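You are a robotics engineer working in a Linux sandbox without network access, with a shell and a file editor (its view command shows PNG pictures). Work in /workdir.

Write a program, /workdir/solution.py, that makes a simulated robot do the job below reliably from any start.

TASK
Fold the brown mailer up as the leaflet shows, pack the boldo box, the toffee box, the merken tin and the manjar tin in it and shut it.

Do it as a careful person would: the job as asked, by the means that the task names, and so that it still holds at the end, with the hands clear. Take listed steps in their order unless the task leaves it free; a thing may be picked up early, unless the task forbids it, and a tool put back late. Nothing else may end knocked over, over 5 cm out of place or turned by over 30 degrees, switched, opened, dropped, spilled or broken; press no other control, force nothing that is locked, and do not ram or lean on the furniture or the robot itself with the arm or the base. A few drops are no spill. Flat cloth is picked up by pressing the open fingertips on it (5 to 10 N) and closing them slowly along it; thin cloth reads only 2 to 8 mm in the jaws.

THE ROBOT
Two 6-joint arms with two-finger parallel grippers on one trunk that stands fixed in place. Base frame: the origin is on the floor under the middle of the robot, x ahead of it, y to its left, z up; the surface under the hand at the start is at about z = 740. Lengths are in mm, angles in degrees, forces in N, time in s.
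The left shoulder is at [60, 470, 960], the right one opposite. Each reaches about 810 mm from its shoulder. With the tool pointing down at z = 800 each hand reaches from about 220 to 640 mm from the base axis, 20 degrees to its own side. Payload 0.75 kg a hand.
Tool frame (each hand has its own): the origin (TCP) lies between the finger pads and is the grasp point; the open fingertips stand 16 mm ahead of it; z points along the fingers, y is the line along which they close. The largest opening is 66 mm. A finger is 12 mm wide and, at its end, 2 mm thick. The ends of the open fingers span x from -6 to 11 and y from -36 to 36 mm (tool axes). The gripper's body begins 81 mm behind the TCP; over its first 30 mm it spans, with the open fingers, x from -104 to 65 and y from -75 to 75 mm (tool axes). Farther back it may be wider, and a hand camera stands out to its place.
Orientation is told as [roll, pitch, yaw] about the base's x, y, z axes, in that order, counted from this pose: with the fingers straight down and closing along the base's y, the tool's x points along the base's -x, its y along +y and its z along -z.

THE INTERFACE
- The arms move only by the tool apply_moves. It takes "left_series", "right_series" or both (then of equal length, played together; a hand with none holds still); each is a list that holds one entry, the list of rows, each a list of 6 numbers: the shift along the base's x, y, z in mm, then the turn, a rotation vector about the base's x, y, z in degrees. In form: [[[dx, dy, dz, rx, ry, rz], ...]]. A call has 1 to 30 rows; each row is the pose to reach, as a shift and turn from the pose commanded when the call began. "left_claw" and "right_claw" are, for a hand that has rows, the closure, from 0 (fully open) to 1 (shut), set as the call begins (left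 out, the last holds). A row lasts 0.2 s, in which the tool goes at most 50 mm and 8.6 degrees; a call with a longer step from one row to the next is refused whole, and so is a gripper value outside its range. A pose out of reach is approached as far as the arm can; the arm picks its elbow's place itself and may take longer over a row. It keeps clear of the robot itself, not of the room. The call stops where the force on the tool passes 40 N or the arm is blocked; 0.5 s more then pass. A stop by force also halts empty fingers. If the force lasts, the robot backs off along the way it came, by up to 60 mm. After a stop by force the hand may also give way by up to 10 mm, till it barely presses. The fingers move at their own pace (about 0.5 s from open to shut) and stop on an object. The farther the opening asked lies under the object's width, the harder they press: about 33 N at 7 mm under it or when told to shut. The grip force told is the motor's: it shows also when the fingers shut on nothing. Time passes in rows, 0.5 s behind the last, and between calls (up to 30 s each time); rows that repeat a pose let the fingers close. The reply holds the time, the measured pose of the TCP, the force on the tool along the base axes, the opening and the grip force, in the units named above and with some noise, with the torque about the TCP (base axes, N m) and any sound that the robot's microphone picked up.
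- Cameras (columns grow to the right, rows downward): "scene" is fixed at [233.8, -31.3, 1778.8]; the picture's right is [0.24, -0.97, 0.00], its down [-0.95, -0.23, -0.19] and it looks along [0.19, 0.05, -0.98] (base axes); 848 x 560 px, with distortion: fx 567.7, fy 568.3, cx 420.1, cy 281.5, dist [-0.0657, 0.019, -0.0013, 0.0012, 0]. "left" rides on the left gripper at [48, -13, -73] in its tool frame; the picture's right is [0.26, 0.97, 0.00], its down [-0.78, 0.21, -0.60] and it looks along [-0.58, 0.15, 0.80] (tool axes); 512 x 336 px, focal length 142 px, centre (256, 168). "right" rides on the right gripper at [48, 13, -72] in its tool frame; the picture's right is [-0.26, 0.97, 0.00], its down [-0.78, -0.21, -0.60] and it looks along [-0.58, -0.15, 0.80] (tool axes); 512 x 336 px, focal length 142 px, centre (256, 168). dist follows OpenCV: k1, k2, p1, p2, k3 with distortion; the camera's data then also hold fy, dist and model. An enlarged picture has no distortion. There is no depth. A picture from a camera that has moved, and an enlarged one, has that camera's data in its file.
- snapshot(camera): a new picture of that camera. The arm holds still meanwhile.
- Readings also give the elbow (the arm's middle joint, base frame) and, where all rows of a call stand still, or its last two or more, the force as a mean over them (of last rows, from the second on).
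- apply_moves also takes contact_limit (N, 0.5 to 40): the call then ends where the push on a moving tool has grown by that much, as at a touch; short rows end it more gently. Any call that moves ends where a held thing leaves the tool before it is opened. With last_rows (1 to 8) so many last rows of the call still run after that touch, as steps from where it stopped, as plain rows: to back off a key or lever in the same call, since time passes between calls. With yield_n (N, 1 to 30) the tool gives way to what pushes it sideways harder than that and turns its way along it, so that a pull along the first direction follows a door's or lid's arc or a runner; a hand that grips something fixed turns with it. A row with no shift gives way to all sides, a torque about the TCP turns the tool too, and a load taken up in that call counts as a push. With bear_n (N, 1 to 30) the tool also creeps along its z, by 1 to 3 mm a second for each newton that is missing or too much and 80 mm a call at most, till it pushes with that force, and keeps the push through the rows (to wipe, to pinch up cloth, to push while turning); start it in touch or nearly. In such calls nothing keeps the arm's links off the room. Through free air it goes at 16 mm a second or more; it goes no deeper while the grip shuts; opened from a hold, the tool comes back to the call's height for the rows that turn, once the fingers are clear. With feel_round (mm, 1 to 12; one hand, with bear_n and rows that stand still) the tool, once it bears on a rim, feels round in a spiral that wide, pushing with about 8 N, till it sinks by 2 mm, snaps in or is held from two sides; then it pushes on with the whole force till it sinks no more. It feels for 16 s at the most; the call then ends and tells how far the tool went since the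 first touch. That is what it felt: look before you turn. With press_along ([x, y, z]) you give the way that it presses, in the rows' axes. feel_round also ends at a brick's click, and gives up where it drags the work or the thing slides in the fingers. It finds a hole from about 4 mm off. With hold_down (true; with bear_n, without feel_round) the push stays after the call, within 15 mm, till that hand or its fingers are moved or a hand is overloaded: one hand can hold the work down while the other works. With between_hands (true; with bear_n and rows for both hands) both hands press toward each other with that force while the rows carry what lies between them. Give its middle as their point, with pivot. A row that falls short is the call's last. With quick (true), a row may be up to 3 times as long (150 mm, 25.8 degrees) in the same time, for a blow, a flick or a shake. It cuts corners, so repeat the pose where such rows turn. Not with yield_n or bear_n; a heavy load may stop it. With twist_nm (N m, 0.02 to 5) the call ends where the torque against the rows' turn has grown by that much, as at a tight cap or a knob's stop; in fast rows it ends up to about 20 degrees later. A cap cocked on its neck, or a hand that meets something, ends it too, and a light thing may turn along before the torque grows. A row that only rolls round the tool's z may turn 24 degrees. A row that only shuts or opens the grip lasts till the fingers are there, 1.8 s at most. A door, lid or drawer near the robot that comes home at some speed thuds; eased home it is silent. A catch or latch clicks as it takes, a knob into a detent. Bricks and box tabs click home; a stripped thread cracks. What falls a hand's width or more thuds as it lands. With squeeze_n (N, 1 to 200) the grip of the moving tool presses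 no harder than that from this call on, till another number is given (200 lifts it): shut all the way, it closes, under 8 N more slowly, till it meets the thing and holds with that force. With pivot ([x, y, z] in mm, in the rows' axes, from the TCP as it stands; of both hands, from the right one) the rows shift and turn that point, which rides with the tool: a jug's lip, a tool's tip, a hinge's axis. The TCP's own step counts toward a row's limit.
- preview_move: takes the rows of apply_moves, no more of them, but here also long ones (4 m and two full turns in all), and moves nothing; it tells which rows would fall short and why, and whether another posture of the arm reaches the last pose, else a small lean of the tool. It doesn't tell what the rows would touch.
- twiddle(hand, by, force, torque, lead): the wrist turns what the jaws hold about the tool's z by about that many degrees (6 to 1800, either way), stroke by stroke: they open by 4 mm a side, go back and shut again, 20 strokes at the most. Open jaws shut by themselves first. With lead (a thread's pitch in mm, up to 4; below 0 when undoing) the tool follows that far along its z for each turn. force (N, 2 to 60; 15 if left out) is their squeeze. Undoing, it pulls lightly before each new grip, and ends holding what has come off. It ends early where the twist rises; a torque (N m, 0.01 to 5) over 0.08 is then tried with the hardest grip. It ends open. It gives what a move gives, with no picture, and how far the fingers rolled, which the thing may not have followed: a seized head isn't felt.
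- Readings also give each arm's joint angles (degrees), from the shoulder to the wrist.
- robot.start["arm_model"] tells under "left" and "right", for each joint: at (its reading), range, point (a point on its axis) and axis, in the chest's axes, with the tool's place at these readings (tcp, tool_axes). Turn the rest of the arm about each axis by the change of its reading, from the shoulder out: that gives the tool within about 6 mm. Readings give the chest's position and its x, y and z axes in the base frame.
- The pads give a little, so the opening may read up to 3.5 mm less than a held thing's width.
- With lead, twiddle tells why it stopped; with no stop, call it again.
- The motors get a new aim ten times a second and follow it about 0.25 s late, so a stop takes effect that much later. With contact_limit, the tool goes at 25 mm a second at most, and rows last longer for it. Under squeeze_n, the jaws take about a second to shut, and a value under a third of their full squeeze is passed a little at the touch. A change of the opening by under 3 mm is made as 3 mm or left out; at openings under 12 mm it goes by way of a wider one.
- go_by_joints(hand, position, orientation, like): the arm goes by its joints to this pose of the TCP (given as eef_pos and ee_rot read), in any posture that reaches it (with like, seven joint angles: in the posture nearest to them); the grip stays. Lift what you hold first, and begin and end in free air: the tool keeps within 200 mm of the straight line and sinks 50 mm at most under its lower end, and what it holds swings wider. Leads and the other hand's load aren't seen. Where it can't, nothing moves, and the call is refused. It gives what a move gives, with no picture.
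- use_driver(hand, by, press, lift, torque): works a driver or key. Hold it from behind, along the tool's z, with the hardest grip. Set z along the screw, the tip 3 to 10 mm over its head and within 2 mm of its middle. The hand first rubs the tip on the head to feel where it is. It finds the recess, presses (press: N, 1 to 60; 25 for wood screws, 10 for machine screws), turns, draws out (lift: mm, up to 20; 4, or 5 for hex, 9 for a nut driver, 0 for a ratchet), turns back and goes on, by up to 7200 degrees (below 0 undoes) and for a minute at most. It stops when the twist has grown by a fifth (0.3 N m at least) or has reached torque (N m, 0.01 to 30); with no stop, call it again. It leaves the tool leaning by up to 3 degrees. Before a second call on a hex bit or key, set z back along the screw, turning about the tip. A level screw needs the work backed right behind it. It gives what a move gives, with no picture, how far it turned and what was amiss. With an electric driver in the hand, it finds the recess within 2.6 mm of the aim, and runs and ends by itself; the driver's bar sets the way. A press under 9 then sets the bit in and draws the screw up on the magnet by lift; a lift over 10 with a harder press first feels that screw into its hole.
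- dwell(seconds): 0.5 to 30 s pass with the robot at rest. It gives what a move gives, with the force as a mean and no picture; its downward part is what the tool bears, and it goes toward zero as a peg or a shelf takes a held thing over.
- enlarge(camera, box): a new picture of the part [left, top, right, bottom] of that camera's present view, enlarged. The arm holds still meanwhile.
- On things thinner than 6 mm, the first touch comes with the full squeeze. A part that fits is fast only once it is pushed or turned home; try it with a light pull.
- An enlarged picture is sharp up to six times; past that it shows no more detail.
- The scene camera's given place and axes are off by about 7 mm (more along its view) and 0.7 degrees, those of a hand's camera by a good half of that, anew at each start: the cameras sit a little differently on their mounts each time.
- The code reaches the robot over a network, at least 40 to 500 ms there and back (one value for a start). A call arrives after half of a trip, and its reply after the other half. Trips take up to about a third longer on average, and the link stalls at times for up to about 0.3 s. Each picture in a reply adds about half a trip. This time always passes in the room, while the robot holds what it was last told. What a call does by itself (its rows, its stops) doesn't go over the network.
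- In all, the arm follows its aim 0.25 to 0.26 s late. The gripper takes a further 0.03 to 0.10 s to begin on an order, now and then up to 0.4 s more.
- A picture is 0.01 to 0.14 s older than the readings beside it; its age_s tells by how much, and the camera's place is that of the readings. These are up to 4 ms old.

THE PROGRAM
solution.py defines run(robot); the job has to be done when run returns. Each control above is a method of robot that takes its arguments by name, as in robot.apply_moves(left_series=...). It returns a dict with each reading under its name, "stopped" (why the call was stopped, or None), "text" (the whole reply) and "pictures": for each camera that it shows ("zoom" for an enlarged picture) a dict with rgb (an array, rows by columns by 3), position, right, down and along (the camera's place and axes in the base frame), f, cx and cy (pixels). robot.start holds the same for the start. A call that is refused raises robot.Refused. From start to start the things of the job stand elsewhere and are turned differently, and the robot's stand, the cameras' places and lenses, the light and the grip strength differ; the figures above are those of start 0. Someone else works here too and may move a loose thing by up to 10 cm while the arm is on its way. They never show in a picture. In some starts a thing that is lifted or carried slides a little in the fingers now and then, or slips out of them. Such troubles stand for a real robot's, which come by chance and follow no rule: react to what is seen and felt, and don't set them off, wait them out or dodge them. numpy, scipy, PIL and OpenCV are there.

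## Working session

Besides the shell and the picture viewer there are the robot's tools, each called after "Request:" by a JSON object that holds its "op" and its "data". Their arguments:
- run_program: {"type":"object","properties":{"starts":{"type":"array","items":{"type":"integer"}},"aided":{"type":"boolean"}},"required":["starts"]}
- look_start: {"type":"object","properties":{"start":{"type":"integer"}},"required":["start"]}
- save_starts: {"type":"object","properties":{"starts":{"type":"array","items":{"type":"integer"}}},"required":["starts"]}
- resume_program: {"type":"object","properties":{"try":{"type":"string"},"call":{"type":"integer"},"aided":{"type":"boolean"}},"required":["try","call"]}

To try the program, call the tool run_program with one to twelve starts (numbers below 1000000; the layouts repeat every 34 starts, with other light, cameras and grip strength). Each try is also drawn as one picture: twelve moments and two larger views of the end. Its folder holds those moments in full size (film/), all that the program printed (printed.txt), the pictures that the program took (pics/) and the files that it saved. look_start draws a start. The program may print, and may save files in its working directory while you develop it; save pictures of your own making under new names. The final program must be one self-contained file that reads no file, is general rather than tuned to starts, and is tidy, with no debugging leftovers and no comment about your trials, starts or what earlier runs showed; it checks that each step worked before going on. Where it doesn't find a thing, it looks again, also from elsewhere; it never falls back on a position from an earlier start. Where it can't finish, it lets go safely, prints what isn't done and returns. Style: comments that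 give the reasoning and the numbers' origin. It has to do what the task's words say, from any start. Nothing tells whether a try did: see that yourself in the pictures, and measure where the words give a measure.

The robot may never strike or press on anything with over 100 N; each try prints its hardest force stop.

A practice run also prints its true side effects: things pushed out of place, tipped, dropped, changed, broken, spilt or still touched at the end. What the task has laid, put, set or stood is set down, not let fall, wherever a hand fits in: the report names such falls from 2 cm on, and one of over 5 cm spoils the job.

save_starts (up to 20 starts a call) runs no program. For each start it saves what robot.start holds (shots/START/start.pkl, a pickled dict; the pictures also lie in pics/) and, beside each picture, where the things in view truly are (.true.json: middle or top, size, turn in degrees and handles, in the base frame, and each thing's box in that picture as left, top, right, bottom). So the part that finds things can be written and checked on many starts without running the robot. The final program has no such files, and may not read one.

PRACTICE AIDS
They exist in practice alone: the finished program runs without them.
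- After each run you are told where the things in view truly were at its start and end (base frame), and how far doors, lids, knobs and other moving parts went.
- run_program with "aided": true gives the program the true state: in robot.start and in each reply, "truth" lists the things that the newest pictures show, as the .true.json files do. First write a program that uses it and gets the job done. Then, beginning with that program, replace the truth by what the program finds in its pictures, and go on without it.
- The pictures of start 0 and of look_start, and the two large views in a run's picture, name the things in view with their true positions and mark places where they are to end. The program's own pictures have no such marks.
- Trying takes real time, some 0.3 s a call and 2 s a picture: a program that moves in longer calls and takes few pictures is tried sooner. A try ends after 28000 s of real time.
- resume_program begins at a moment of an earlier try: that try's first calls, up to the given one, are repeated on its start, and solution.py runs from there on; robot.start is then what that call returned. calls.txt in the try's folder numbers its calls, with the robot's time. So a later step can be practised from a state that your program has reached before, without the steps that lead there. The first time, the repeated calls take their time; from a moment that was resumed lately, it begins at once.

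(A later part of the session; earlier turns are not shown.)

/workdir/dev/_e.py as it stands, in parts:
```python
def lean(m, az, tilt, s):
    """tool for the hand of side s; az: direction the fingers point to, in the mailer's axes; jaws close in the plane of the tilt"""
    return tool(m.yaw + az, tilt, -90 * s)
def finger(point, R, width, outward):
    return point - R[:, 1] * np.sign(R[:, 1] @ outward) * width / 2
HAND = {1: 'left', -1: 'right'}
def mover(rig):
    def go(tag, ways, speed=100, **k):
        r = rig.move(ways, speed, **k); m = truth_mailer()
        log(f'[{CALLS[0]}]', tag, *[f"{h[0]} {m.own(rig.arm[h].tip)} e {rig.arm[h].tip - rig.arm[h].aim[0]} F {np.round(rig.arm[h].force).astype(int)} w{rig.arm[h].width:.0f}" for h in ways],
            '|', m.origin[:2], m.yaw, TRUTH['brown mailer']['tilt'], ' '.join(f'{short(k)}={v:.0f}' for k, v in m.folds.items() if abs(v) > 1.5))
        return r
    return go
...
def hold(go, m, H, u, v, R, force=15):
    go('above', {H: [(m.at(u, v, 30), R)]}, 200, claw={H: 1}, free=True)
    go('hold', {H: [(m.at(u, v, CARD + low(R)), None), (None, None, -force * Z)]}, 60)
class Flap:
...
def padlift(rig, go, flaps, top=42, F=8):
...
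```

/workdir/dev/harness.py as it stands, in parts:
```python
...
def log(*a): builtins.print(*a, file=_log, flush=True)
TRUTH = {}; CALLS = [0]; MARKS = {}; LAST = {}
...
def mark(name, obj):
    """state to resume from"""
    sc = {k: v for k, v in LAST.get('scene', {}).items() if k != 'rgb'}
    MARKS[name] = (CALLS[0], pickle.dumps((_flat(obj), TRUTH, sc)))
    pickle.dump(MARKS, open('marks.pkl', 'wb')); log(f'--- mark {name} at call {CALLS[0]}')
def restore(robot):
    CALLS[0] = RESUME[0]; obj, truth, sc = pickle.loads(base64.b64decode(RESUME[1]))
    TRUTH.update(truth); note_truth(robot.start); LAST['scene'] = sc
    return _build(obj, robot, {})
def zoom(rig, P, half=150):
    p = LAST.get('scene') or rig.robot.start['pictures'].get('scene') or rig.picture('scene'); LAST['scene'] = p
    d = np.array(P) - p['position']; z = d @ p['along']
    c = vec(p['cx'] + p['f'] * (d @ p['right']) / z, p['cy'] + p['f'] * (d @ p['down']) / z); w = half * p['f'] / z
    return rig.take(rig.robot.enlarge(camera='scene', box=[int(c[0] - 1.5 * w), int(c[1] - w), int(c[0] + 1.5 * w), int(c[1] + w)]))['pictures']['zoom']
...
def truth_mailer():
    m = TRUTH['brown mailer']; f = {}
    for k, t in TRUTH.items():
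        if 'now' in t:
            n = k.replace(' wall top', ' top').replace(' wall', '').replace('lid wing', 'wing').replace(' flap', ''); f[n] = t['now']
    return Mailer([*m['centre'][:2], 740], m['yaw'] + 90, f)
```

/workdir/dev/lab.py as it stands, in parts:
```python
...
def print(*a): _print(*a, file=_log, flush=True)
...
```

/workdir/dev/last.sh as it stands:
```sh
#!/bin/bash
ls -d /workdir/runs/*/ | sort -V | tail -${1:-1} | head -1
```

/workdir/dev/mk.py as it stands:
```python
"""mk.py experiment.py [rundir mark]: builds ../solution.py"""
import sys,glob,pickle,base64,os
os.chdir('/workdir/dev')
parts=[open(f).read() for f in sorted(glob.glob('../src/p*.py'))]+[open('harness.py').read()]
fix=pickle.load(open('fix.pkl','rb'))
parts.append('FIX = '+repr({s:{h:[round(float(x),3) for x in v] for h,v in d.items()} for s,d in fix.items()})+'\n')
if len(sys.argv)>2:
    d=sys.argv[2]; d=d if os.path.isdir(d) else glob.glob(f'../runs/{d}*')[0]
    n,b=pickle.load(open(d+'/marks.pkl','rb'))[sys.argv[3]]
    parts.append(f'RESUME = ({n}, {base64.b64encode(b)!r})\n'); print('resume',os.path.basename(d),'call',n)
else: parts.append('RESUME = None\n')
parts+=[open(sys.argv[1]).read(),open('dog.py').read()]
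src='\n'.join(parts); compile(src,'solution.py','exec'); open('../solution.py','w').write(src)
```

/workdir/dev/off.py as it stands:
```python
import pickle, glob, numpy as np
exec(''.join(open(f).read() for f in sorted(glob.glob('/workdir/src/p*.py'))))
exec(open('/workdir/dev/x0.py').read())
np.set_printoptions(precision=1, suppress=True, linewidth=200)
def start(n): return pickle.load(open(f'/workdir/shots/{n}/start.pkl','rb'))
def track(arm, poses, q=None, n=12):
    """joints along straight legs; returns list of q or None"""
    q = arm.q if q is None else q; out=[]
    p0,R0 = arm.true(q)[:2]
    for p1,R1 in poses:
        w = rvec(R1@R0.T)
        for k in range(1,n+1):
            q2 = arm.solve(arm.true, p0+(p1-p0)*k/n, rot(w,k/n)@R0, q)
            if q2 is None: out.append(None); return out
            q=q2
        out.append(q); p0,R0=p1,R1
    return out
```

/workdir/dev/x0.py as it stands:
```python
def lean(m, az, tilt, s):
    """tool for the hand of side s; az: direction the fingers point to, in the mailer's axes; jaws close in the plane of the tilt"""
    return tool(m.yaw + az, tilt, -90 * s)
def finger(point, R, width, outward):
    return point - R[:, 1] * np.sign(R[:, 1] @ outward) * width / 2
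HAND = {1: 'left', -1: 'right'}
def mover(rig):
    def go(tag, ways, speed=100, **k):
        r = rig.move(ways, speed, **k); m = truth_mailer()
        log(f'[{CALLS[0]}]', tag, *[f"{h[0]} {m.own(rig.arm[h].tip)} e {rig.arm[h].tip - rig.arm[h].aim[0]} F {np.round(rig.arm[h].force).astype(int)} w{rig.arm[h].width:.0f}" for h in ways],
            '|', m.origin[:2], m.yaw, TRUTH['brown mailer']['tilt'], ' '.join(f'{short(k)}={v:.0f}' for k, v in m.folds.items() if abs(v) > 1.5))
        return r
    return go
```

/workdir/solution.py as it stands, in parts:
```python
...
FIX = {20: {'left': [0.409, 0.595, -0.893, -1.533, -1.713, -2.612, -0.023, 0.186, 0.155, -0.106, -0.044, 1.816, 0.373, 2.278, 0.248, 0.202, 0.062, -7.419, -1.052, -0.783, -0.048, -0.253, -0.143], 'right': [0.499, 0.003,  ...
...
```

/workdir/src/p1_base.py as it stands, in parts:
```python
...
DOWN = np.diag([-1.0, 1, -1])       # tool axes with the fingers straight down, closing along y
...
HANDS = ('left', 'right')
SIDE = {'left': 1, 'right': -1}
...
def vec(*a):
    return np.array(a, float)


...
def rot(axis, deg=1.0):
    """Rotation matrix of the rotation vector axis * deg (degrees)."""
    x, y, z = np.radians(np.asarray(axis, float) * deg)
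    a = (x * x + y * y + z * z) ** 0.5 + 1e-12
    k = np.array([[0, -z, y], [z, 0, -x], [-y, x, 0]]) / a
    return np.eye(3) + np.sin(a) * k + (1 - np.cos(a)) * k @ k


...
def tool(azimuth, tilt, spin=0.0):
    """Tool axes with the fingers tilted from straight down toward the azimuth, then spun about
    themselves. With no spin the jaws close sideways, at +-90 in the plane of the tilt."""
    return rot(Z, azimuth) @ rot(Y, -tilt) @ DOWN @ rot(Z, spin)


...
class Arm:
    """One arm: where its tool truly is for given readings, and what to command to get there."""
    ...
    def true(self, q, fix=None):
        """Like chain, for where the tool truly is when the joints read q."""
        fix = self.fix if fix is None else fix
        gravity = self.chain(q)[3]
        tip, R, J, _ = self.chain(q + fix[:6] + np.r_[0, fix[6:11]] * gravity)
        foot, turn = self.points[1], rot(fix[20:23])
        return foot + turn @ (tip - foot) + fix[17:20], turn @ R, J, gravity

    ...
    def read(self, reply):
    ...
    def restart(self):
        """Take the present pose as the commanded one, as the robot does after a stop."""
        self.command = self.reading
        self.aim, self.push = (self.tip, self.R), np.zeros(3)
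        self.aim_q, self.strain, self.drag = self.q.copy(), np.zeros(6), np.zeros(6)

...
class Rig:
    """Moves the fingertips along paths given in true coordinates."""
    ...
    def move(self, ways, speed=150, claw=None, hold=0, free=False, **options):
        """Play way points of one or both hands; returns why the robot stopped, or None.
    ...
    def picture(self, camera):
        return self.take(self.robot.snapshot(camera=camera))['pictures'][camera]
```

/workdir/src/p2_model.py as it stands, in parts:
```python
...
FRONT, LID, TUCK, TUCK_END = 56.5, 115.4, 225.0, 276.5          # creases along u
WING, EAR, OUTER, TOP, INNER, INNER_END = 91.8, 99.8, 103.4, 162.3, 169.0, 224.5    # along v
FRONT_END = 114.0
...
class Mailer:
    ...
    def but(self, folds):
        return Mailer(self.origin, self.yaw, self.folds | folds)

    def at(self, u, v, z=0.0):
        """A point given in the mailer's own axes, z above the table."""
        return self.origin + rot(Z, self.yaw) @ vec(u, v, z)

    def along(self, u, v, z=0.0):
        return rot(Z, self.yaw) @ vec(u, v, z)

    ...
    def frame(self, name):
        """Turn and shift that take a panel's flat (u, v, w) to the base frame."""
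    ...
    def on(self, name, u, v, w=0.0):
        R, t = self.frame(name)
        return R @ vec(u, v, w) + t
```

Request:
{"op": "resume_program", "data": {"try": "024_start20", "call": 15, "aided": true}}

```text
start 20: the program ran to its end; ended at 47 s after 16 calls; force stops 0; side effects: parcel is still touched; parcel right dust is still touched; picture: runs/025_start20/film.png
truly, at the start (base frame, mm): brown mailer middle [313.0, 2.0, 741.0], turned -90.0 degrees; boldo box middle [413.0, 261.0, 755.0], turned -174.0 degrees; brown mailer inside top [317.0, 2.0, 743.0], turned -90.0 degrees; toffee box middle [558.0, 157.0, 751.0], turned 59.0 degrees; merken tin middle [308.0, -301.0, 755.0], turned -153.0 degrees; manjar tin middle [527.0, -396.0, 755.0], turned -165.0 degrees; brown mailer left outer wall middle [312.0, 135.0, 741.0], turned to -0.0 degrees (shut 90.0, open 0.0); brown mailer left back ear middle [397.0, 128.0, 741.0], turned to 0.0 degrees (shut 90.0, open 0.0); brown mailer left wall top middle [312.0, 168.0, 741.0], turned to 0.0 degrees (shut 90.0, open 0.0); brown mailer left inner wall middle [311.0, 200.0, 741.0], turned to 0.0 degrees (shut 90.0, open 0.0); brown mailer left front ear middle [227.0, 127.0, 741.0], turned to -0.0 degrees (shut 90.0, open 0.0); brown mailer back wall middle [399.0, 3.0, 741.0], turned to -0.0 degrees (shut 90.0, open 0.0); brown mailer front wall middle [227.0, 2.0, 741.0], turned to 0.0 degrees (shut 90.0, open 0.0); brown mailer left lid wing middle [483.0, 117.0, 741.0], turned to 0.0 degrees (shut 90.0, open 0.0); brown mailer right inner wall middle [314.0, -196.0, 741.0], turned to 0.0 degrees (shut 90.0, open 0.0); brown mailer right wall top middle [314.0, -164.0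, 741.0], turned to 0.0 degrees (shut 90.0, open 0.0)
truly, at the end (base frame, mm): brown mailer middle [284.0, 4.0, 741.0], turned -100.0 degrees; boldo box middle [413.0, 261.0, 755.0], turned -174.0 degrees; brown mailer inside top [288.0, 4.0, 743.0], turned -100.0 degrees; toffee box middle [558.0, 157.0, 751.0], turned 59.0 degrees; merken tin middle [308.0, -301.0, 755.0], turned -153.0 degrees; manjar tin middle [527.0, -396.0, 755.0], turned -165.0 degrees; brown mailer right lid wing middle [385.0, -109.0, 834.0], turned to 83.4 degrees (shut 90.0, open 0.0); brown mailer left outer wall middle [307.0, 135.0, 742.0], turned to 0.4 degrees (shut 90.0, open 0.0); brown mailer back wall middle [363.0, -10.0, 759.0], turned to 35.4 degrees (shut 90.0, open 0.0); brown mailer left back ear middle [384.0, 113.0, 758.0], turned to 0.1 degrees (shut 90.0, open 0.0); brown mailer front wall middle [199.0, 19.0, 742.0], turned to 0.1 degrees (shut 90.0, open 0.0); brown mailer right back ear middle [340.0, -132.0, 758.0], turned to 0.1 degrees (shut 90.0, open 0.0); brown mailer lid middle [418.0, -19.0, 820.0], turned to 19.2 degrees (shut 90.0, open 0.0); brown mailer left wall top middle [313.0, 168.0, 742.0], turned to -0.0 degrees (shut 90.0, open 0.0); brown mailer left front ear middle [222.0, 142.0, 742.0], turned to 1.3 degrees (shut 90.0, open 0.0); brown mailer tuck flap middle [464.0, -27.0, 886.0], turned to 0.2 degrees (shut 90.0, open 0.0)
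truly, parts that move: brown mailer left outer wall turns from 90 (shut) to 0 (open) degrees: -0 at the start, -0 to 1.7 on the way, 0.4 at the end; brown mailer left back ear turns from 90 (shut) to 0 (open) degrees: 0 at the start, 0 to 0.1 on the way, 0.1 at the end; brown mailer left wall top turns from 90 (shut) to 0 (open) degrees: 0 at the start, 0 to 0 on the way, -0 at the end; brown mailer left inner wall turns from 90 (shut) to 0 (open) degrees: 0 at the start, 0 to 0 on the way, -0 at the end; brown mailer left front ear turns from 90 (shut) to 0 (open) degrees: -0 at the start, -0 to 1.4 on the way, 1.3 at the end; brown mailer back wall turns from 90 (shut) to 0 (open) degrees: -0 at the start, -0 to 41 on the way, 35.4 at the end; brown mailer front wall turns from 90 (shut) to 0 (open) degrees: 0 at the start, 0 to 0.1 on the way, 0.1 at the end; brown mailer left lid wing turns from 90 (shut) to 0 (open) degrees: 0 at the start, 0 to 37.3 on the way, 15.3 at the end
```

```bash
cd /workdir; cat $(dev/last.sh)/log.txt
```

```text
[16] up l [186.6 108.3 100.5] e [ 1.7 -1.6  1.7] F [ 2  0 -7] w66 r [ 183.4 -133.1   28.2] e [ 2.5  2.1 -0.6] F [14 11 -8] w40 | [312.   4.] 1.0 0 Lwing=15 Rwing=12
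[17] over l [-12.7  40.1  98.5] e [ 0.4 -0.9 -1.5] F [-1  0  4] w66 | [312.   4.] 1.0 0 Lwing=15 Rwing=12
[18] above l [-12.3  37.8  31.5] e [ 0.8 -3.1  1.5] F [-5  6  6] w0 | [312.   4.] 1.0 0 Lwing=15 Rwing=12
[19] hold l [-14.   42.7   7.9] e [-1.   1.7 -0.9] F [-1  0 16] w0 | [312.   4.] 1.0 0 Lwing=15 Rwing=12
[20] pre r [ 182.1 -136.3   25.3] e [2.1 1.2 0.9] F [2 2 4] w40 | [312.   4.] 1.0 0 Lwing=15 Rwing=12
[21] pre r [ 180.  -136.1   15.5] e [ 0.1 -0.6 -0.3] F [-11  -7   6] w40 | [312.   4.] 1.0 0 Lwing=15 Rwing=12
[22] in r [ 180.5 -112.2   15. ] e [ 3.6 -5.6 -1.3] F [-12  -8   6] w40 | [313.   4.] 2.0 0 Lwing=15 Rwing=20
[23] in2 r [ 180.  -111.2   15.6] e [ 7.  -7.9 -1.5] F [-15 -17   2] w40 | [315.   5.] 3.0 0 b=2 Lwing=15 Rwing=35
[24] shut r [181.1 -93.4  32.4] e [ 6.1 10.9 15.3] F [-8 -5 10] w2 | [314.   6.] 3.0 0 Lwing=15 Rwing=86
--- mark pinch at call 24
[25] wall30 r [173.8 -93.6  51.2] e [ 0.2 -1.8 -6.7] F [ 18  18 -10] w2 | [308.   3.] 0.0 0 b=10 lid=-2 Lwing=15 Rwing=89
[26] wall60 r [159.  -91.4  82. ] e [ 5.6 -6.5 -7.9] F [ 15  15 -11] w2 | [304.   1.] -2.0 1 b=24 lid=-2 Lwing=15 Rwing=88
[27] wall90 r [139.6 -90.7 102.1] e [ 13.5 -13.5  -4.8] F [ 14  11 -11] w2 | [299.  -1.] -5.0 1 b=35 Lout=2 Lwing=15 Rwing=87
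[28] wall110 r [128.3 -92.8 106.8] e [ 17.6 -16.2  -1.8] F [10  8 -9] w2 | [292.   1.] -7.0 0 b=40 lid=2 Lwing=15 Rwing=86
[29] wall125 r [120.2 -94.1 108.9] e [ 22.1 -17.1   4.1] F [ 7 -1  5] w2 | [288.   2.] -8.0 0 b=41 lid=7 Lwing=15 Rwing=85
[30] wall140 r [116.3 -93.4 106.5] e [ 27.2 -17.1   9.2] F [10 -2 10] w2 | [284.   4.] -10.0 0 b=36 lid=19 Lwing=15 Rwing=84
--- mark over at call 31
```

```bash
cd /workdir/dev; cat > e8.py <<'E'
LIMIT = 700
@guarded
def run(robot):
    rig = restore(robot); go = mover(rig); m = truth_mailer()
    s = -1; W, H = HAND[s], HAND[-s]; out = m.along(0, s)
    go('up', {H: [(rig.arm[H].aim[0] + 90 * Z, None)], W: [(rig.arm[W].aim[0] + 20 * Z + 15 * out, None)]}, 150, claw={W: 1 - 40 / 66})
    m = truth_mailer()
    R = tool(m.yaw + 90 * s, 48)
    go('over', {H: [(m.at(-15, -35 * s, 100), R)]}, 200)
    hold(go, m, H, -15, -35 * s, R, 18)
    def pad(h, z, tilt):
        R = rot(m.along(-s, 0), tilt) @ tool(m.yaw, 0); return (finger(m.at(178, s * (WING + h), z), R, 40, out), R)
    go('pre', {W: [pad(58, 14, 52)]}, 100, free=[W])
    go('pre', {W: [pad(56, 4, 52)]}, 50, free=[W])
    go('in', {W: [pad(25, 4, 52)]}, 50)
    def grip(phi, l=16):
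        R = rot(m.along(-s, 0), 90 - phi) @ tool(m.yaw, 0); return (m.but({f'{W} wing': phi}).on(f'{W} wing', 178, s * (WING + l)), R)
    go('in2', {W: [grip(62)]}, 50)
    go('shut', {W: [(None, None)]}, 40, claw={W: 1}, hold=5)
    go('erect', {W: [grip(75), grip(88)]}, 40)
    mark('pinch', rig)
    m = truth_mailer(); arm = rig.arm[W]
    m0 = m.but({f'{W} wing': 90, 'back': 0, 'lid': 0}); R0, t0 = m0.frame('lid'); p, Q = R0.T @ (arm.tip - t0), R0.T @ arm.R
    def carry(th):
        lam = th * 50 / 140; R1, t1 = m0.but({'back': th, 'lid': lam - th}).frame('lid')
        c, n = np.cos(np.radians(th)), np.sin(np.radians(th))
        pull = np.interp(th, [0, 20, 70, 100, 140], [0, 2, 2, -4, -3]); shear = th / 140 * 5
        return (R1 @ p + t1, R1 @ Q, m.along(c, 0, n) * pull + m.along(-n, 0, c) * shear)
    for a, b in ((0, 30), (30, 60), (60, 90), (90, 110), (110, 125), (125, 140)):
        if go(f'wall{b}', {W: [carry(t) for t in np.linspace(a, b, 5)[1:]]}, 60): break
    zoom(rig, m.at(0, 0, 50), 200)
    mark('over', rig)
E
cat x0.py x1.py e8.py > _e.py; python3 mk.py _e.py 024 wing
```

```text
resume 024_start20 call 15
```

Request:
{"op": "resume_program", "data": {"try": "024_start20", "call": 15, "aided": true}}

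```text
start 20: the program ran to its end; ended at 50 s after 17 calls; force stops 0; side effects: parcel is still touched; parcel right dust is still touched; picture: runs/026_start20/film.png
truly, at the start (base frame, mm): brown mailer middle [313.0, 2.0, 741.0], turned -90.0 degrees; boldo box middle [413.0, 261.0, 755.0], turned -174.0 degrees; brown mailer inside top [317.0, 2.0, 743.0], turned -90.0 degrees; toffee box middle [558.0, 157.0, 751.0], turned 59.0 degrees; merken tin middle [308.0, -301.0, 755.0], turned -153.0 degrees; manjar tin middle [527.0, -396.0, 755.0], turned -165.0 degrees; brown mailer left outer wall middle [312.0, 135.0, 741.0], turned to -0.0 degrees (shut 90.0, open 0.0); brown mailer left back ear middle [397.0, 128.0, 741.0], turned to 0.0 degrees (shut 90.0, open 0.0); brown mailer left wall top middle [312.0, 168.0, 741.0], turned to 0.0 degrees (shut 90.0, open 0.0); brown mailer left inner wall middle [311.0, 200.0, 741.0], turned to 0.0 degrees (shut 90.0, open 0.0); brown mailer left front ear middle [227.0, 127.0, 741.0], turned to -0.0 degrees (shut 90.0, open 0.0); brown mailer back wall middle [399.0, 3.0, 741.0], turned to -0.0 degrees (shut 90.0, open 0.0); brown mailer front wall middle [227.0, 2.0, 741.0], turned to 0.0 degrees (shut 90.0, open 0.0); brown mailer left lid wing middle [483.0, 117.0, 741.0], turned to 0.0 degrees (shut 90.0, open 0.0); brown mailer right inner wall middle [314.0, -196.0, 741.0], turned to 0.0 degrees (shut 90.0, open 0.0); brown mailer right wall top middle [314.0, -164.0, 741.0], turned to 0.0 degrees (shut 90.0, open 0.0)
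truly, at the end (base frame, mm): brown mailer middle [293.0, 3.0, 741.0], turned -97.0 degrees; boldo box middle [413.0, 261.0, 755.0], turned -174.0 degrees; brown mailer inside top [297.0, 2.0, 743.0], turned -97.0 degrees; toffee box middle [558.0, 157.0, 751.0], turned 59.0 degrees; merken tin middle [308.0, -301.0, 755.0], turned -153.0 degrees; manjar tin middle [527.0, -396.0, 755.0], turned -165.0 degrees; brown mailer right lid wing middle [376.0, -103.0, 846.0], turned to 81.9 degrees (shut 90.0, open 0.0); brown mailer left outer wall middle [309.0, 135.0, 742.0], turned to 0.7 degrees (shut 90.0, open 0.0); brown mailer front wall middle [208.0, 13.0, 742.0], turned to 1.3 degrees (shut 90.0, open 0.0); brown mailer back wall middle [369.0, -6.0, 764.0], turned to 49.6 degrees (shut 90.0, open 0.0); brown mailer right back ear middle [353.0, -130.0, 763.0], turned to 0.6 degrees (shut 90.0, open 0.0); brown mailer lid middle [407.0, -11.0, 838.0], turned to 19.5 degrees (shut 90.0, open 0.0); brown mailer left front ear middle [224.0, 137.0, 743.0], turned to 0.9 degrees (shut 90.0, open 0.0); brown mailer left back ear middle [382.0, 118.0, 763.0], turned to 0.1 degrees (shut 90.0, open 0.0); brown mailer left wall top middle [313.0, 167.0, 742.0], turned to -0.0 degrees (shut 90.0, open 0.0); brown mailer tuck flap middle [435.0, -14.0, 913.0], turned to 0.2 degrees (shut 90.0, open 0.0)
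truly, parts that move: brown mailer left outer wall turns from 90 (shut) to 0 (open) degrees: -0 at the start, -0 to 1 on the way, 0.7 at the end; brown mailer left back ear turns from 90 (shut) to 0 (open) degrees: 0 at the start, 0 to 0.1 on the way, 0.1 at the end; brown mailer left wall top turns from 90 (shut) to 0 (open) degrees: 0 at the start, 0 to 0 on the way, -0 at the end; brown mailer left inner wall turns from 90 (shut) to 0 (open) degrees: 0 at the start, 0 to 0 on the way, -0 at the end; brown mailer left front ear turns from 90 (shut) to 0 (open) degrees: -0 at the start, -0 to 0.9 on the way, 0.9 at the end; brown mailer back wall turns from 90 (shut) to 0 (open) degrees: -0 at the start, -0 to 52.7 on the way, 49.6 at the end; brown mailer front wall turns from 90 (shut) to 0 (open) degrees: 0 at the start, 0 to 1.5 on the way, 1.3 at the end; brown mailer left lid wing turns from 90 (shut) to 0 (open) degrees: 0 at the start, 0 to 15.3 on the way, 15.3 at the end
```

```bash
cd /workdir; cat $(dev/last.sh)/log.txt
```

```text
[16] up l [186.8 108.1 100.7] e [ 1.9 -1.7  1.9] F [ 2  0 -7] w66 r [ 183.3 -132.5   28.8] e [ 2.4  2.7 -0. ] F [14 11 -8] w40 | [312.   4.] 1.0 0 Lwing=15 Rwing=12
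[17] over l [-14.6  33.2  99.8] e [ 0.5 -1.8 -0.2] F [ 0 -1  5] w66 | [312.   4.] 1.0 0 Lwing=15 Rwing=12
[18] above l [-13.5  31.1  31.7] e [ 1.6 -3.9  1.7] F [-4  4  5] w0 | [312.   4.] 1.0 0 Lwing=15 Rwing=12
[19] hold l [-16.5  37.1   7.8] e [-1.6  2.1 -0.9] F [ 1 -1 17] w0 | [312.   4.] 1.0 0 Lwing=15 Rwing=12
[20] pre r [ 180.3 -136.3   30.4] e [2.3 1.2 0.7] F [-12  -4   6] w40 | [312.   4.] 1.0 0 Lwing=15 Rwing=12
[21] pre r [ 178.5 -135.8   20. ] e [ 0.5 -0.3  0.3] F [-11  -5   6] w40 | [312.   4.] 1.0 0 Lwing=15 Rwing=12
[22] in r [ 178.1 -109.9   18.8] e [ 2.  -2.3 -1. ] F [-12  -6   5] w40 | [312.   4.] 2.0 0 Lwing=15 Rwing=18
[23] in2 r [ 178.  -105.4   14. ] e [ 2.8 -3.  -1.5] F [-16 -10   4] w40 | [313.   4.] 2.0 0 Lwing=15 Rwing=28
[24] shut r [ 178.  -100.3   18.3] e [3.7 2.2 2.7] F [-4 -2  6] w2 | [314.   4.] 2.0 0 Lwing=15 Rwing=60
[25] erect r [178.  -92.9  21. ] e [2.5 2.6 3.6] F [-14 -12   4] w2 | [313.   4.] 2.0 0 Lwing=15 Rwing=86
--- mark pinch at call 25
[26] wall30 r [169.5 -91.7  53.9] e [ 1.6 -1.6 -7.8] F [ 20  19 -12] w2 | [312.   4.] 1.0 1 b=16 lid=-4 Lwing=15 Rwing=87
[27] wall60 r [146.9 -92.   86. ] e [ 3.7 -5.9 -7.4] F [ 16  15 -11] w2 | [310.   2.] 0.0 1 b=33 lid=-3 Lwing=15 Rwing=87
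[28] wall90 r [127.3 -92.1 102.1] e [  9.1 -13.2  -8.1] F [15 10 -9] w2 | [302.   0.] -3.0 1 b=46 lid=-3 Lwing=15 Rwing=85
[29] wall110 r [116.6 -92.7 107.4] e [ 13.7 -16.   -4.1] F [13  9 -6] w2 | [296.   2.] -6.0 0 b=52 Lwing=15 Rwing=84
[30] wall125 r [106.8 -93.8 110.3] e [ 20.7 -15.4   2.8] F [11  2  8] w2 | [294.   2.] -6.0 0 b=53 lid=6 Lwing=15 Rwing=82
[31] wall140 r [ 99.4 -93.3 109.9] e [ 27.5 -14.1  10.1] F [11  1 15] w2 | [293.   3.] -7.0 0 b=50 lid=17 Lwing=15 Rwing=82
--- mark over at call 32
```

```bash
cd /workdir/dev; cat > e9.py <<'E'
LIMIT = 700
@guarded
def run(robot):
    rig = restore(robot); go = mover(rig); m = truth_mailer()
    s = -1; W, H = HAND[s], HAND[-s]; out = m.along(0, s); arm = rig.arm[W]
    m0 = m.but({f'{W} wing': 90, 'back': 0, 'lid': 0}); R0, t0 = m0.frame('lid'); p, Q = R0.T @ (arm.tip - t0), R0.T @ arm.R
    def carry(th, d=0):
        R1, t1 = m0.but({'back': th, 'lid': 0}).frame('lid')
        return (R1 @ p + t1 + d, R1 @ Q)
    seq = (5, 10, 20, 30, 40, 50, 45, 40, 30, 20)
    for b in seq:
        rig.move({W: [carry(b)]}, 60, hold=3); f = truth_mailer().folds
        log(b, 'e', arm.tip - arm.aim[0], 'F', arm.force, 'T', np.array(LAST['r'][W + '_wrist_torque']) * 1000, 'b', f['back'], 'lid', f['lid'], 'tilt', TRUTH['brown mailer']['tilt'])
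    go('open', {W: [(None, None)]}, claw={W: 0}, hold=3)
    go('out', {W: [carry(20, 70 * Z), carry(20, 70 * Z + 90 * out), carry(0, 90 * out + 25 * Z)]})
    for b in seq:
        rig.move({W: [carry(b, 90 * out + 25 * Z)]}, 60, hold=3)
        log(b, 'e', arm.tip - arm.aim[0], 'F', arm.force, 'T', np.array(LAST['r'][W + '_wrist_torque']) * 1000)
E
cat x0.py x1.py e9.py > _e.py; python3 mk.py _e.py 026 pinch
```

```text
resume 026_start20 call 25
```

Request:
{"op": "resume_program", "data": {"try": "026_start20", "call": 25, "aided": true}}

```text
start 20: the program ran to its end; ended at 80 s after 22 calls; force stops 0; side effects: parcel is still touched; picture: runs/027_start20/film.png
truly, at the start (base frame, mm): brown mailer middle [313.0, 2.0, 741.0], turned -90.0 degrees; boldo box middle [413.0, 261.0, 755.0], turned -174.0 degrees; brown mailer inside top [317.0, 2.0, 743.0], turned -90.0 degrees; toffee box middle [558.0, 157.0, 751.0], turned 59.0 degrees; merken tin middle [308.0, -301.0, 755.0], turned -153.0 degrees; manjar tin middle [527.0, -396.0, 755.0], turned -165.0 degrees; brown mailer left outer wall middle [312.0, 135.0, 741.0], turned to -0.0 degrees (shut 90.0, open 0.0); brown mailer left back ear middle [397.0, 128.0, 741.0], turned to 0.0 degrees (shut 90.0, open 0.0); brown mailer left wall top middle [312.0, 168.0, 741.0], turned to 0.0 degrees (shut 90.0, open 0.0); brown mailer left inner wall middle [311.0, 200.0, 741.0], turned to 0.0 degrees (shut 90.0, open 0.0); brown mailer left front ear middle [227.0, 127.0, 741.0], turned to -0.0 degrees (shut 90.0, open 0.0); brown mailer back wall middle [399.0, 3.0, 741.0], turned to -0.0 degrees (shut 90.0, open 0.0); brown mailer front wall middle [227.0, 2.0, 741.0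], turned to 0.0 degrees (shut 90.0, open 0.0); brown mailer left lid wing middle [483.0, 117.0, 741.0], turned to 0.0 degrees (shut 90.0, open 0.0); brown mailer right inner wall middle [314.0, -196.0, 741.0], turned to 0.0 degrees (shut 90.0, open 0.0); brown mailer right wall top middle [314.0, -164.0, 741.0], turned to 0.0 degrees (shut 90.0, open 0.0)
truly, at the end (base frame, mm): brown mailer middle [312.0, 4.0, 741.0], turned -89.0 degrees; boldo box middle [413.0, 261.0, 755.0], turned -174.0 degrees; brown mailer inside top [316.0, 4.0, 743.0], turned -89.0 degrees; toffee box middle [558.0, 157.0, 751.0], turned 59.0 degrees; merken tin middle [308.0, -301.0, 755.0], turned -153.0 degrees; manjar tin middle [527.0, -396.0, 755.0], turned -165.0 degrees; brown mailer front wall middle [226.0, 2.0, 742.0], turned to 0.3 degrees (shut 90.0, open 0.0); brown mailer left outer wall middle [309.0, 137.0, 742.0], turned to 0.2 degrees (shut 90.0, open 0.0); brown mailer right lid wing middle [476.0, -98.0, 791.0], turned to 50.2 degrees (shut 90.0, open 0.0); brown mailer left front ear middle [224.0, 126.0, 742.0], turned to 0.0 degrees (shut 90.0, open 0.0); brown mailer back wall middle [397.0, 6.0, 750.0], turned to 16.7 degrees (shut 90.0, open 0.0); brown mailer left wall top middle [308.0, 170.0, 742.0], turned to -0.0 degrees (shut 90.0, open 0.0); brown mailer left back ear middle [392.0, 131.0, 750.0], turned to 0.1 degrees (shut 90.0, open 0.0); brown mailer right back ear middle [399.0, -119.0, 750.0], turned to 0.5 degrees (shut 90.0, open 0.0); brown mailer left inner wall middle [307.0, 202.0, 742.0], turned to -0.0 degrees (shut 90.0, open 0.0); brown mailer right outer wall middle [315.0, -129.0, 742.0], turned to 0.1 degrees (shut 90.0, open 0.0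)
truly, parts that move: brown mailer left outer wall turns from 90 (shut) to 0 (open) degrees: -0 at the start, -0 to 0.2 on the way, 0.2 at the end; brown mailer left back ear turns from 90 (shut) to 0 (open) degrees: 0 at the start, 0 to 0.1 on the way, 0.1 at the end; brown mailer left wall top turns from 90 (shut) to 0 (open) degrees: 0 at the start, 0 to 0 on the way, -0 at the end; brown mailer left inner wall turns from 90 (shut) to 0 (open) degrees: 0 at the start, 0 to 0 on the way, -0 at the end; brown mailer left front ear turns from 90 (shut) to 0 (open) degrees: -0 at the start, -0 to 0.1 on the way, 0 at the end; brown mailer back wall turns from 90 (shut) to 0 (open) degrees: -0 at the start, -0 to 42.5 on the way, 16.7 at the end; brown mailer front wall turns from 90 (shut) to 0 (open) degrees: 0 at the start, 0 to 0.3 on the way, 0.3 at the end; brown mailer left lid wing turns from 90 (shut) to 0 (open) degrees: 0 at the start, 0 to 15.3 on the way, 15.3 at the end
```

```bash
cd /workdir; cat $(dev/last.sh)/log.txt
```

```text
5 e [-0.2 -0.  -1.3] F [12.8 11.3 -6.7] T [ 360. -270.  -70.] b 3.7 lid 1.4 tilt 0
10 e [-0.1  0.1 -2.7] F [19.2 17.2 -7.7] T [-80. 230. -80.] b 7.4 lid 2.6 tilt 0
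20 e [ 0.1 -1.4 -5.6] F [16.  16.3 -9.6] T [ -90.  140. -190.] b 14.9 lid 4.5 tilt 0
30 e [-0.2 -2.9 -6.8] F [ 12.1  12.5 -10. ] T [  10.   80. -220.] b 23.1 lid 6.5 tilt 0
40 e [ 0.8 -3.2 -6.5] F [ 10.9  14.3 -10.5] T [ -90.   30. -370.] b 32.7 lid 6.8 tilt 0
50 e [ 0.9 -3.5 -5.6] F [  8.1  10.6 -10.7] T [330. 270.  70.] b 42.5 lid 7.2 tilt 0
45 e [-0.3 -2.8 -4.2] F [ -6.9 -11.8   1.5] T [-180. -150. -240.] b 40.1 lid 4.7 tilt 0
40 e [-0.9 -2.5 -4. ] F [ -8.3 -10.3   1.7] T [-220.  -50. -240.] b 35.5 lid 4.2 tilt 0
30 e [-1.1 -1.9 -3.2] F [-10.7 -13.4   1.2] T [ 290. -140.  180.] b 26.8 lid 3.1 tilt 0
20 e [-1.5 -1.8 -2. ] F [-12.5 -14.5   3.5] T [ 230. -180.   60.] b 17.9 lid 2.0 tilt 0
[36] open r [164.6 -92.7  58.8] e [-1.9 -2.6 -2.5] F [-7 -8 -1] w66 | [312.   4.] 1.0 0 b=17 Lwing=15 Rwing=50
[37] out r [ 180.6 -179.3   45.8] e [-1.5  0.5 -0.2] F [-14 -10   2] w66 | [312.   4.] 1.0 0 b=17 Lwing=15 Rwing=50
5 e [-1.4  0.8 -0.7] F [14.7  9.5 -3.6] T [-120.  330.    0.]
10 e [-0.8  1.3 -0.7] F [10.8  8.2 -4.9] T [  60. -170.   30.]
20 e [-1.3  1.9 -0.8] F [13.6 10.2 -3.7] T [-190.  260. -120.]
30 e [-1.6  0.8 -1.2] F [11.1 10.5 -5.3] T [-190.  200. -190.]
40 e [-1.8  1.6 -1.7] F [ 8.1 10.1 -5.8] T [-260.  -80. -160.]
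50 e [-0.8  0.9 -1.2] F [ 7.9 10.1 -6.2] T [150. 210.  50.]
45 e [-1.   1.4 -1.7] F [-7.1 -8.2  1.9] T [-290. -130. -160.]
40 e [-0.9  0.9 -0.8] F [-7.8 -7.4  2.7] T [-280. -100. -190.]
30 e [-1.7  0.5 -1.7] F [-9.3 -8.2  2.1] T [ 200. -140.  150.]
20 e [ 0.2  1.1 -0.4] F [-10.5  -8.    1.8] T [ 230. -230.   80.]
```

```bash
cd /workdir; python3 - <<'E'
import json
for n in range(34):
    d=json.load(open(f'shots/{n}/pics/000_scene.true.json')); d=d if isinstance(d,list) else d['things']
    t={x['name']:x for x in d}
    m=t.get('brown mailer')
    print(n, m and (m['centre'][:2], m['yaw']+90), *[(k[:3], [int(a) for a in t[k]['centre'][:2]]) for k in ('boldo box','toffee box','merken tin','manjar tin') if k in t])
E
cat runs/019_start20/log.txt | head -50; cat dev/e3.py | head -40
```

```text
0 ([347.0, 40.0], -36.0) ('bol', [343, 378]) ('tof', [577, 122]) ('mer', [473, -253]) ('man', [618, -209])
1 ([333.0, -65.0], 9.0) ('bol', [368, 284]) ('tof', [501, 174]) ('mer', [282, -374]) ('man', [609, -241])
2 ([288.0, 151.0], -17.0) ('bol', [510, 290]) ('tof', [547, 485]) ('mer', [442, -199]) ('man', [521, -90])
3 ([301.0, 95.0], -19.0) ('bol', [537, 434]) ('tof', [406, 459]) ('mer', [555, -187]) ('man', [338, -149])
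4 ([304.0, -147.0], -28.0) ('bol', [534, 96]) ('tof', [410, 175]) ('mer', [347, -405]) ('man', [540, -354])
5 ([282.0, 135.0], -18.0) ('bol', [504, 330]) ('tof', [590, 232]) ('mer', [277, -277]) ('man', [467, -241])
6 ([270.0, 22.0], 13.0) ('bol', [429, 362]) ('tof', [470, 234]) ('mer', [499, -197]) ('man', [456, -286])
7 ([309.0, -96.0], 3.0) ('bol', [482, 172]) ('tof', [318, 315]) ('mer', [538, -390]) ('man', [548, -212])
8 ([260.0, 106.0], -19.0) ('bol', [420, 282]) ('tof', [504, 256]) ('mer', [377, -177]) ('man', [544, -110])
9 ([271.0, 31.0], 10.0) ('bol', [298, 351]) ('tof', [465, 261]) ('mer', [411, -192]) ('man', [486, -163])
10 ([362.0, -86.0], 30.0) ('bol', [335, 170]) ('tof', [419, 192]) ('mer', [310, -313]) ('man', [546, -286])
11 ([384.0, 99.0], 23.0) ('bol', [527, 422]) ('tof', [656, 379]) ('mer', [498, -167]) ('man', [478, -317])
12 ([243.0, -43.0], -23.0) ('bol', [482, 114]) ('tof', [432, 291]) ('mer', [563, -426]) ('man', [476, -268])
13 ([327.0, 55.0], -13.0) ('bol', [488, 275]) ('tof', [586, 220]) ('mer', [309, -247]) ('man', [425, -197])
14 ([333.0, 17.0], -14.0) ('bol', [327, 416]) ('tof', [390, 308]) ('mer', [424, -280]) ('man', [530, -280])
15 ([344.0, 85.0], -15.0) ('bol', [422, 418]) ('tof', [595, 272]) ('mer', [436, -213]) ('man', [558, -184])
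16 ([326.0, 84.0], -18.0) ('bol', [416, 470]) ('tof', [502, 244]) ('mer', [403, -215]) ('man', [573, -221])
17 ([323.0, 120.0], -22.0) ('bol', [545, 337]) ('tof', [393, 392]) ('mer', [335, -331]) ('man', [310, -199])
18 ([291.0, 43.0], -13.0) ('bol', [465, 224]) ('tof', [329, 349]) ('mer', [583, -188]) ('man', [405, -208])
19 ([359.0, -94.0], 30.0) ('bol', [315, 292]) ('tof', [426, 164]) ('mer', [311, -391]) ('man', [578, -286])
20 ([313.0, 2.0], 0.0) ('bol', [413, 261]) ('tof', [558, 157]) ('mer', [308, -301]) ('man', [527, -396])
21 ([313.0, 46.0], 26.0) ('bol', [422, 344]) ('tof', [598, 285]) ('mer', [279, -195]) ('man', [440, -180])
22 ([362.0, 36.0], 18.0) ('bol', [689, 359]) ('tof', [518, 340]) ('mer', [613, -116]) ('man', [405, -237])
23 ([358.0, -11.0], -6.0) ('bol', [606, 305]) ('tof', [384, 352]) ('mer', [440, -312]) ('man', [524, -247])
24 ([285.0, 55.0], -5.0) ('bol', [410, 296]) ('tof', [626, 300]) ('mer', [410, -136]) ('man', [459, -279])
25 ([284.0, -40.0], -6.0) ('bol', [346, 418]) ('tof', [502, 173]) ('mer', [400, -322]) ('man', [491, -224])
26 ([357.0, -134.0], -26.0) ('bol', [329, 123]) ('tof', [536, 183]) ('mer', [711, -334]) ('man', [495, -454])
27 ([233.0, 42.0], 2.0) ('bol', [526, 301]) ('tof', [397, 347]) ('mer', [406, -156]) ('man', [557, -126])
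28 ([332.0, 84.0], 11.0) ('bol', [467, 410]) ('tof', [468, 322]) ('mer', [422, -382]) ('man', [646, -150])
29 ([333.0, 8.0], -28.0) ('bol', [367, 314]) ('tof', [540, 295]) ('mer', [611, -229]) ('man', [433, -289])
30 ([276.0, -87.0], -17.0) ('bol', [488, 300]) ('tof', [520, 184]) ('mer', [427, -469]) ('man', [360, -358])
31 ([244.0, -64.0], -1.0) ('bol', [412, 409]) ('tof', [428, 292]) ('mer', [404, -356]) ('man', [507, -235])
32 ([283.0, 16.0], 4.0) ('bol', [555, 277]) ('tof', [338, 295]) ('mer', [544, -257]) ('man', [434, -216])
33 ([335.0, 77.0], 11.0) ('bol', [306, 412]) ('tof', [574, 447]) ('mer', [528, -107]) ('man', [512, -264])
(0, 0, -14) r [-0.5  0.4 -0.3] F [-6.4 -4.7 16.3] T [ 1.  -3.7  0.9] dq [ 2.3 22.2 -9.8 -1.9  7.7  1.6]
(0, 0, -18) r [-0.3  0.4 -0.4] F [ 1.5  0.3 21.3] T [-2.9  2.3  1.3] dq [ 2.9 24.9 -8.8 -3.1  8.4  3. ]
(0, 0, -22) r [-0.3  0.4 -0.4] F [-1.7 -1.5 22.5] T [-0.1  0.2  0.4] dq [ 2.5 27.4 -7.2 -1.9  7.6  1.7]
(4, 0, -22) r [1.4 0.  0.3] F [-10.6  -7.8   3.6] T [ 2.1 -2.2 -0.6] dq [ -1.2   9.6 -14.5  -1.6   2.9   1.4]
(8, 0, -22) r [ 4.5 -1.9  0.5] F [-8.  -5.4  2.7] T [-0.9  1.8 -0.2] dq [ -0.3   8.5 -16.3  -1.1   4.2   0.9]
(12, 0, -22) r [ 7.4 -2.6  0.6] F [-7.  -3.7  2. ] T [-2.2  2.3  0.2] dq [ -0.2   7.1 -17.7  -3.1   6.4   5.5]
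(16, 0, -22) r [11.3 -2.7  1.9] F [-8.6 -4.3  2.2] T [ 0.2  1.3 -0.4] dq [ -1.7   5.9 -16.    0.3   5.6  -0.5]
(8, 0, -22) r [ 9.6 -2.7 -0.1] F [ 0.7 -0.9 13.8] T [ 0.7 -2.5  1.1] dq [ 6.5 21.5 -3.   2.  12.1  3.1]
(0, 0, -22) r [ 9.5 -2.7 -0.1] F [10.1  2.6 14.4] T [-0.3 -1.7  1.8] dq [12.8 23.9  1.2  2.8 16.1  4. ]
(-4, 0, -22) r [ 9.4 -2.7  0. ] F [ 9.9  3.1 14.4] T [ 2.5 -3.4 -0.2] dq [15.6 25.4  2.9  4.2 18.4  2.8]
(-8, 0, -22) r [ 9.4 -2.8  0. ] F [16.3  4.  15.9] T [ 1.4 -2.  -0.1] dq [18.5 26.7  4.6  5.6 20.8 -1.3]
(-12, 0, -22) r [ 9.1 -2.8  0. ] F [16.4  2.5 16.3] T [ 1.7 -3.6 -0.3] dq [21.4 27.9  6.7  6.2 22.2 -1.8]
(-16, 0, -22) r [ 8.8 -2.8 -0.1] F [24.2  7.3 16.8] T [-0.6 -1.8  1.2] dq [23.6 29.1  8.5  8.8 24.  -3.3]
(-8, 0, -22) r [ 4.8 -2.5 -0. ] F [ 4.2 -1.3  4.7] T [ 1.8 -4.  -0.3] dq [13.3 11.5 -5.9  0.2  9.6  1.8]
(0, 0, -22) r [ 2.2  0.9 -0. ] F [-3.6 -2.9  3.9] T [ 1.2 -2.8 -0.4] dq [ 1.6  9.1 -9.9 -1.4  4.7  3. ]
(0, 4, -22) r [ 2.3  1.2 -0. ] F [ 2.8 -0.7  4.3] T [-1.9  0.9  0.4] dq [  7.4   8.1 -10.8   5.1   3.1   1.3]
(0, 8, -22) r [-3.5  9.7 -0.2] F [-5.1 -3.2  3. ] T [-1.6  0.8  0.2] dq [  1.6   7.1 -12.1  -3.    2.1   3.4]
(0, 12, -22) r [-3.7 12.5 -0. ] F [-3.1 -2.3  2.2] T [-2.2  2.6  0.6] dq [  3.3   6.4 -13.1  -2.9   3.7   4.4]
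(0, 16, -22) r [-6.  16.8  0.3] F [-6.3 -5.2  1.9] T [-1.6  1.3  1. ] dq [  1.6   5.5 -13.2  -1.9   2.1   1.3]
(0, 8, -22) r [-5.5 16.4 -0.4] F [ 3.5  6.3 17.1] T [-0.7  3.2 -0.4] dq [-8.8 22.5 -2.6 -7.5 11.2  0.1]
(0, 0, -22) r [-5.5 16.3 -0.4] F [ 3.3  8.2 15.5] T [0.5 0.1 0.1] dq [-17.5  23.8   0.5 -10.5  13.   -1. ]
(0, -4, -22) r [-5.6 16.2 -0.4] F [ 3.8 11.2 16.1] T [ 2.7  0.2 -0.9] dq [-22.1  24.5   2.  -11.4  13.6  -1.7]
(0, -8, -22) r [-5.6 16.2 -0.4] F [ 0.7 10.8 17.8] T [ 3.6 -2.9 -0.5] dq [-26.4  25.2   3.4 -13.6  14.9  -1.2]
(0, -12, -22) r [-5.6 16.2 -0.4] F [ 8.  16.1 16.3] T [ 0.3  2.  -0.4] dq [-30.6  26.    4.7 -15.7  16.1  -1.7]
(0, -16, -22) r [-5.5 16.  -0.4] F [ 3.2 15.6 17.9] T [ 1.  -0.9  0.9] dq [-35.   27.1   5.3 -17.1  18.4   4.2]
(0, -8, -22) r [-3.5  9.6 -0.2] F [-3.7  3.1  4.2] T [ 2.6 -3.1  0.1] dq [-16.6   9.4  -5.2  -7.9   4.7   2.7]
(0, 0, -22) r [-3.3  9.3 -0.2] F [2.5 4.  5.7] T [-1.6  3.3 -0.5] dq [-7.6  7.9 -7.9 -3.6  2.1  2.2]
LIMIT = 700
@guarded
def run(robot):
    rig = restore(robot); L, R = rig.arm['left'], rig.arm['right']
    O = M(0, 0); W = [33]
    def at(v, z, fv=0, fz=0, tilt=45):
        Rt = tool(-90, tilt, -90); low = Rt[:, 1] * W[0] * -np.sign(Rt[2, 1])
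        return (O + vec(0, v, z) - low, Rt, vec(0, fv, fz))
    def go(tag, *w, speed=100, **k):
        rig.move({'left': list(w)}, speed, **k); Rt = L.R; low = Rt[:, 1] * W[0] * -np.sign(Rt[2, 1])
        t = truth_mailer().folds
        log(tag, LAST['r']['t'], Mi(L.tip + low)[1:], 'err', (L.tip - L.aim[0])[1:], 'F', L.force[1:], [t['left ' + k] for k in ('outer', 'top', 'inner')], TRUTH['brown mailer']['centre'][:2])
    def arc(th, r, tilt=45):
        c, s = np.cos(np.radians(th)), np.sin(np.radians(th)); return at(103.4 + r * c + 1.4 * s, 1.4 + r * s - 1.4 * c, 0, 0, tilt)
    def sweep(a, b, tilt): return [arc(t, 50, tilt(t)) for t in np.linspace(a, b, 2 + int(abs(b - a) / 10))[1:]]
    tl = lambda t: float(np.clip(60 - (t - 90) * .7, 15, 60))
    rig.move({'right': [(M(0, -60, 20), None), (M(0, -90, 20), tool(90, 40)), (M(0, -90, 6), None), (None, None, -15 * Z)]}, 100)
    for i in range(3):
        go('100', *sweep(45, 100, tl)); go('back', *sweep(100, 35, tl))
    go('100', *sweep(45, 100, tl)); rig.take(robot.dwell(seconds=30)); go('back', *sweep(100, 35, tl))
    for i in range(2): rig.take(robot.dwell(seconds=20)); angles('20s')
    W[0] = 0; go('shut', arc(25, 50, 60), claw={'left': 1}, hold=3)
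    go('150', *sweep(25, 150, tl)); go('back', *sweep(150, 60, tl))
    go('165', *sweep(60, 165, tl)); go('back', *sweep(165, 60, tl))
    go('178', *sweep(60, 178, tl)); zoom(rig, M(0, 60), 130); go('back', *sweep(178, 60, tl))
    for i in range(4): rig.take(robot.dwell(seconds=30)); angles('30s')
```

```bash
cd /workdir/dev; cat >> x1.py <<'E'
def begin(robot):
    rig = Rig(robot); c = TRUTH['brown mailer']['centre']; n = {313: 20, 358: 23, 333: 14}[int(c[0])]
    for h in HANDS:
        a = rig.arm[h]; a.fix = np.array(FIX[n][h]); a.read(robot.start); a.restart()
    rig.move({h: [(vec(330, 250 * s, 900), DOWN)] for h, s in SIDE.items()}, 200, free=True)
    rig.picture('scene')
    return rig
E
cat > e10.py <<'E'
LIMIT = 700
@guarded
def run(robot):
    rig = begin(robot); go = mover(rig); m = truth_mailer(); mark('park', rig)
    s = -1; W, H = HAND[s], HAND[-s]; arm = rig.arm[W]
    R = lean(m, 90 * s, 45, -s)
    go('over', {H: [(m.at(15, 10, 100), R)]}, 200)
    hold(go, m, H, 15, 10, R, 18)
    k = Flap(m.at(-FRONT, 45 * s), m.along(-1, 0), FRONT_END - FRONT, tool(m.yaw, 3, -90 * s))
    log(k.R)
    go('over', {W: [k.pad(60, 100)]}, 200)
    padlift(rig, go, {W: k}, top=50, F=10)
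    mark('front', rig)
E
cat x0.py x1.py e10.py > _e.py; python3 mk.py _e.py
cat > _t.py <<'E'
from off import *
s=start(23); Rr=Arm('right',s)
for sp in (90,-90): print(sp, tool(-6,3,sp)[:,0], track(Rr,[(vec(300,-100,800),DOWN),(vec(275,-45,745),tool(-6,3,sp))])[-1])
E
python3 _t.py
```

```text
90 [ 0.1  1.  -0. ] [ 64.3  40.   88.8  -3.7  49.5 162.7]
-90 [-0.1 -1.  -0. ] [ 64.6  40.8  87.3  -3.7  50.3 -17.2]
```

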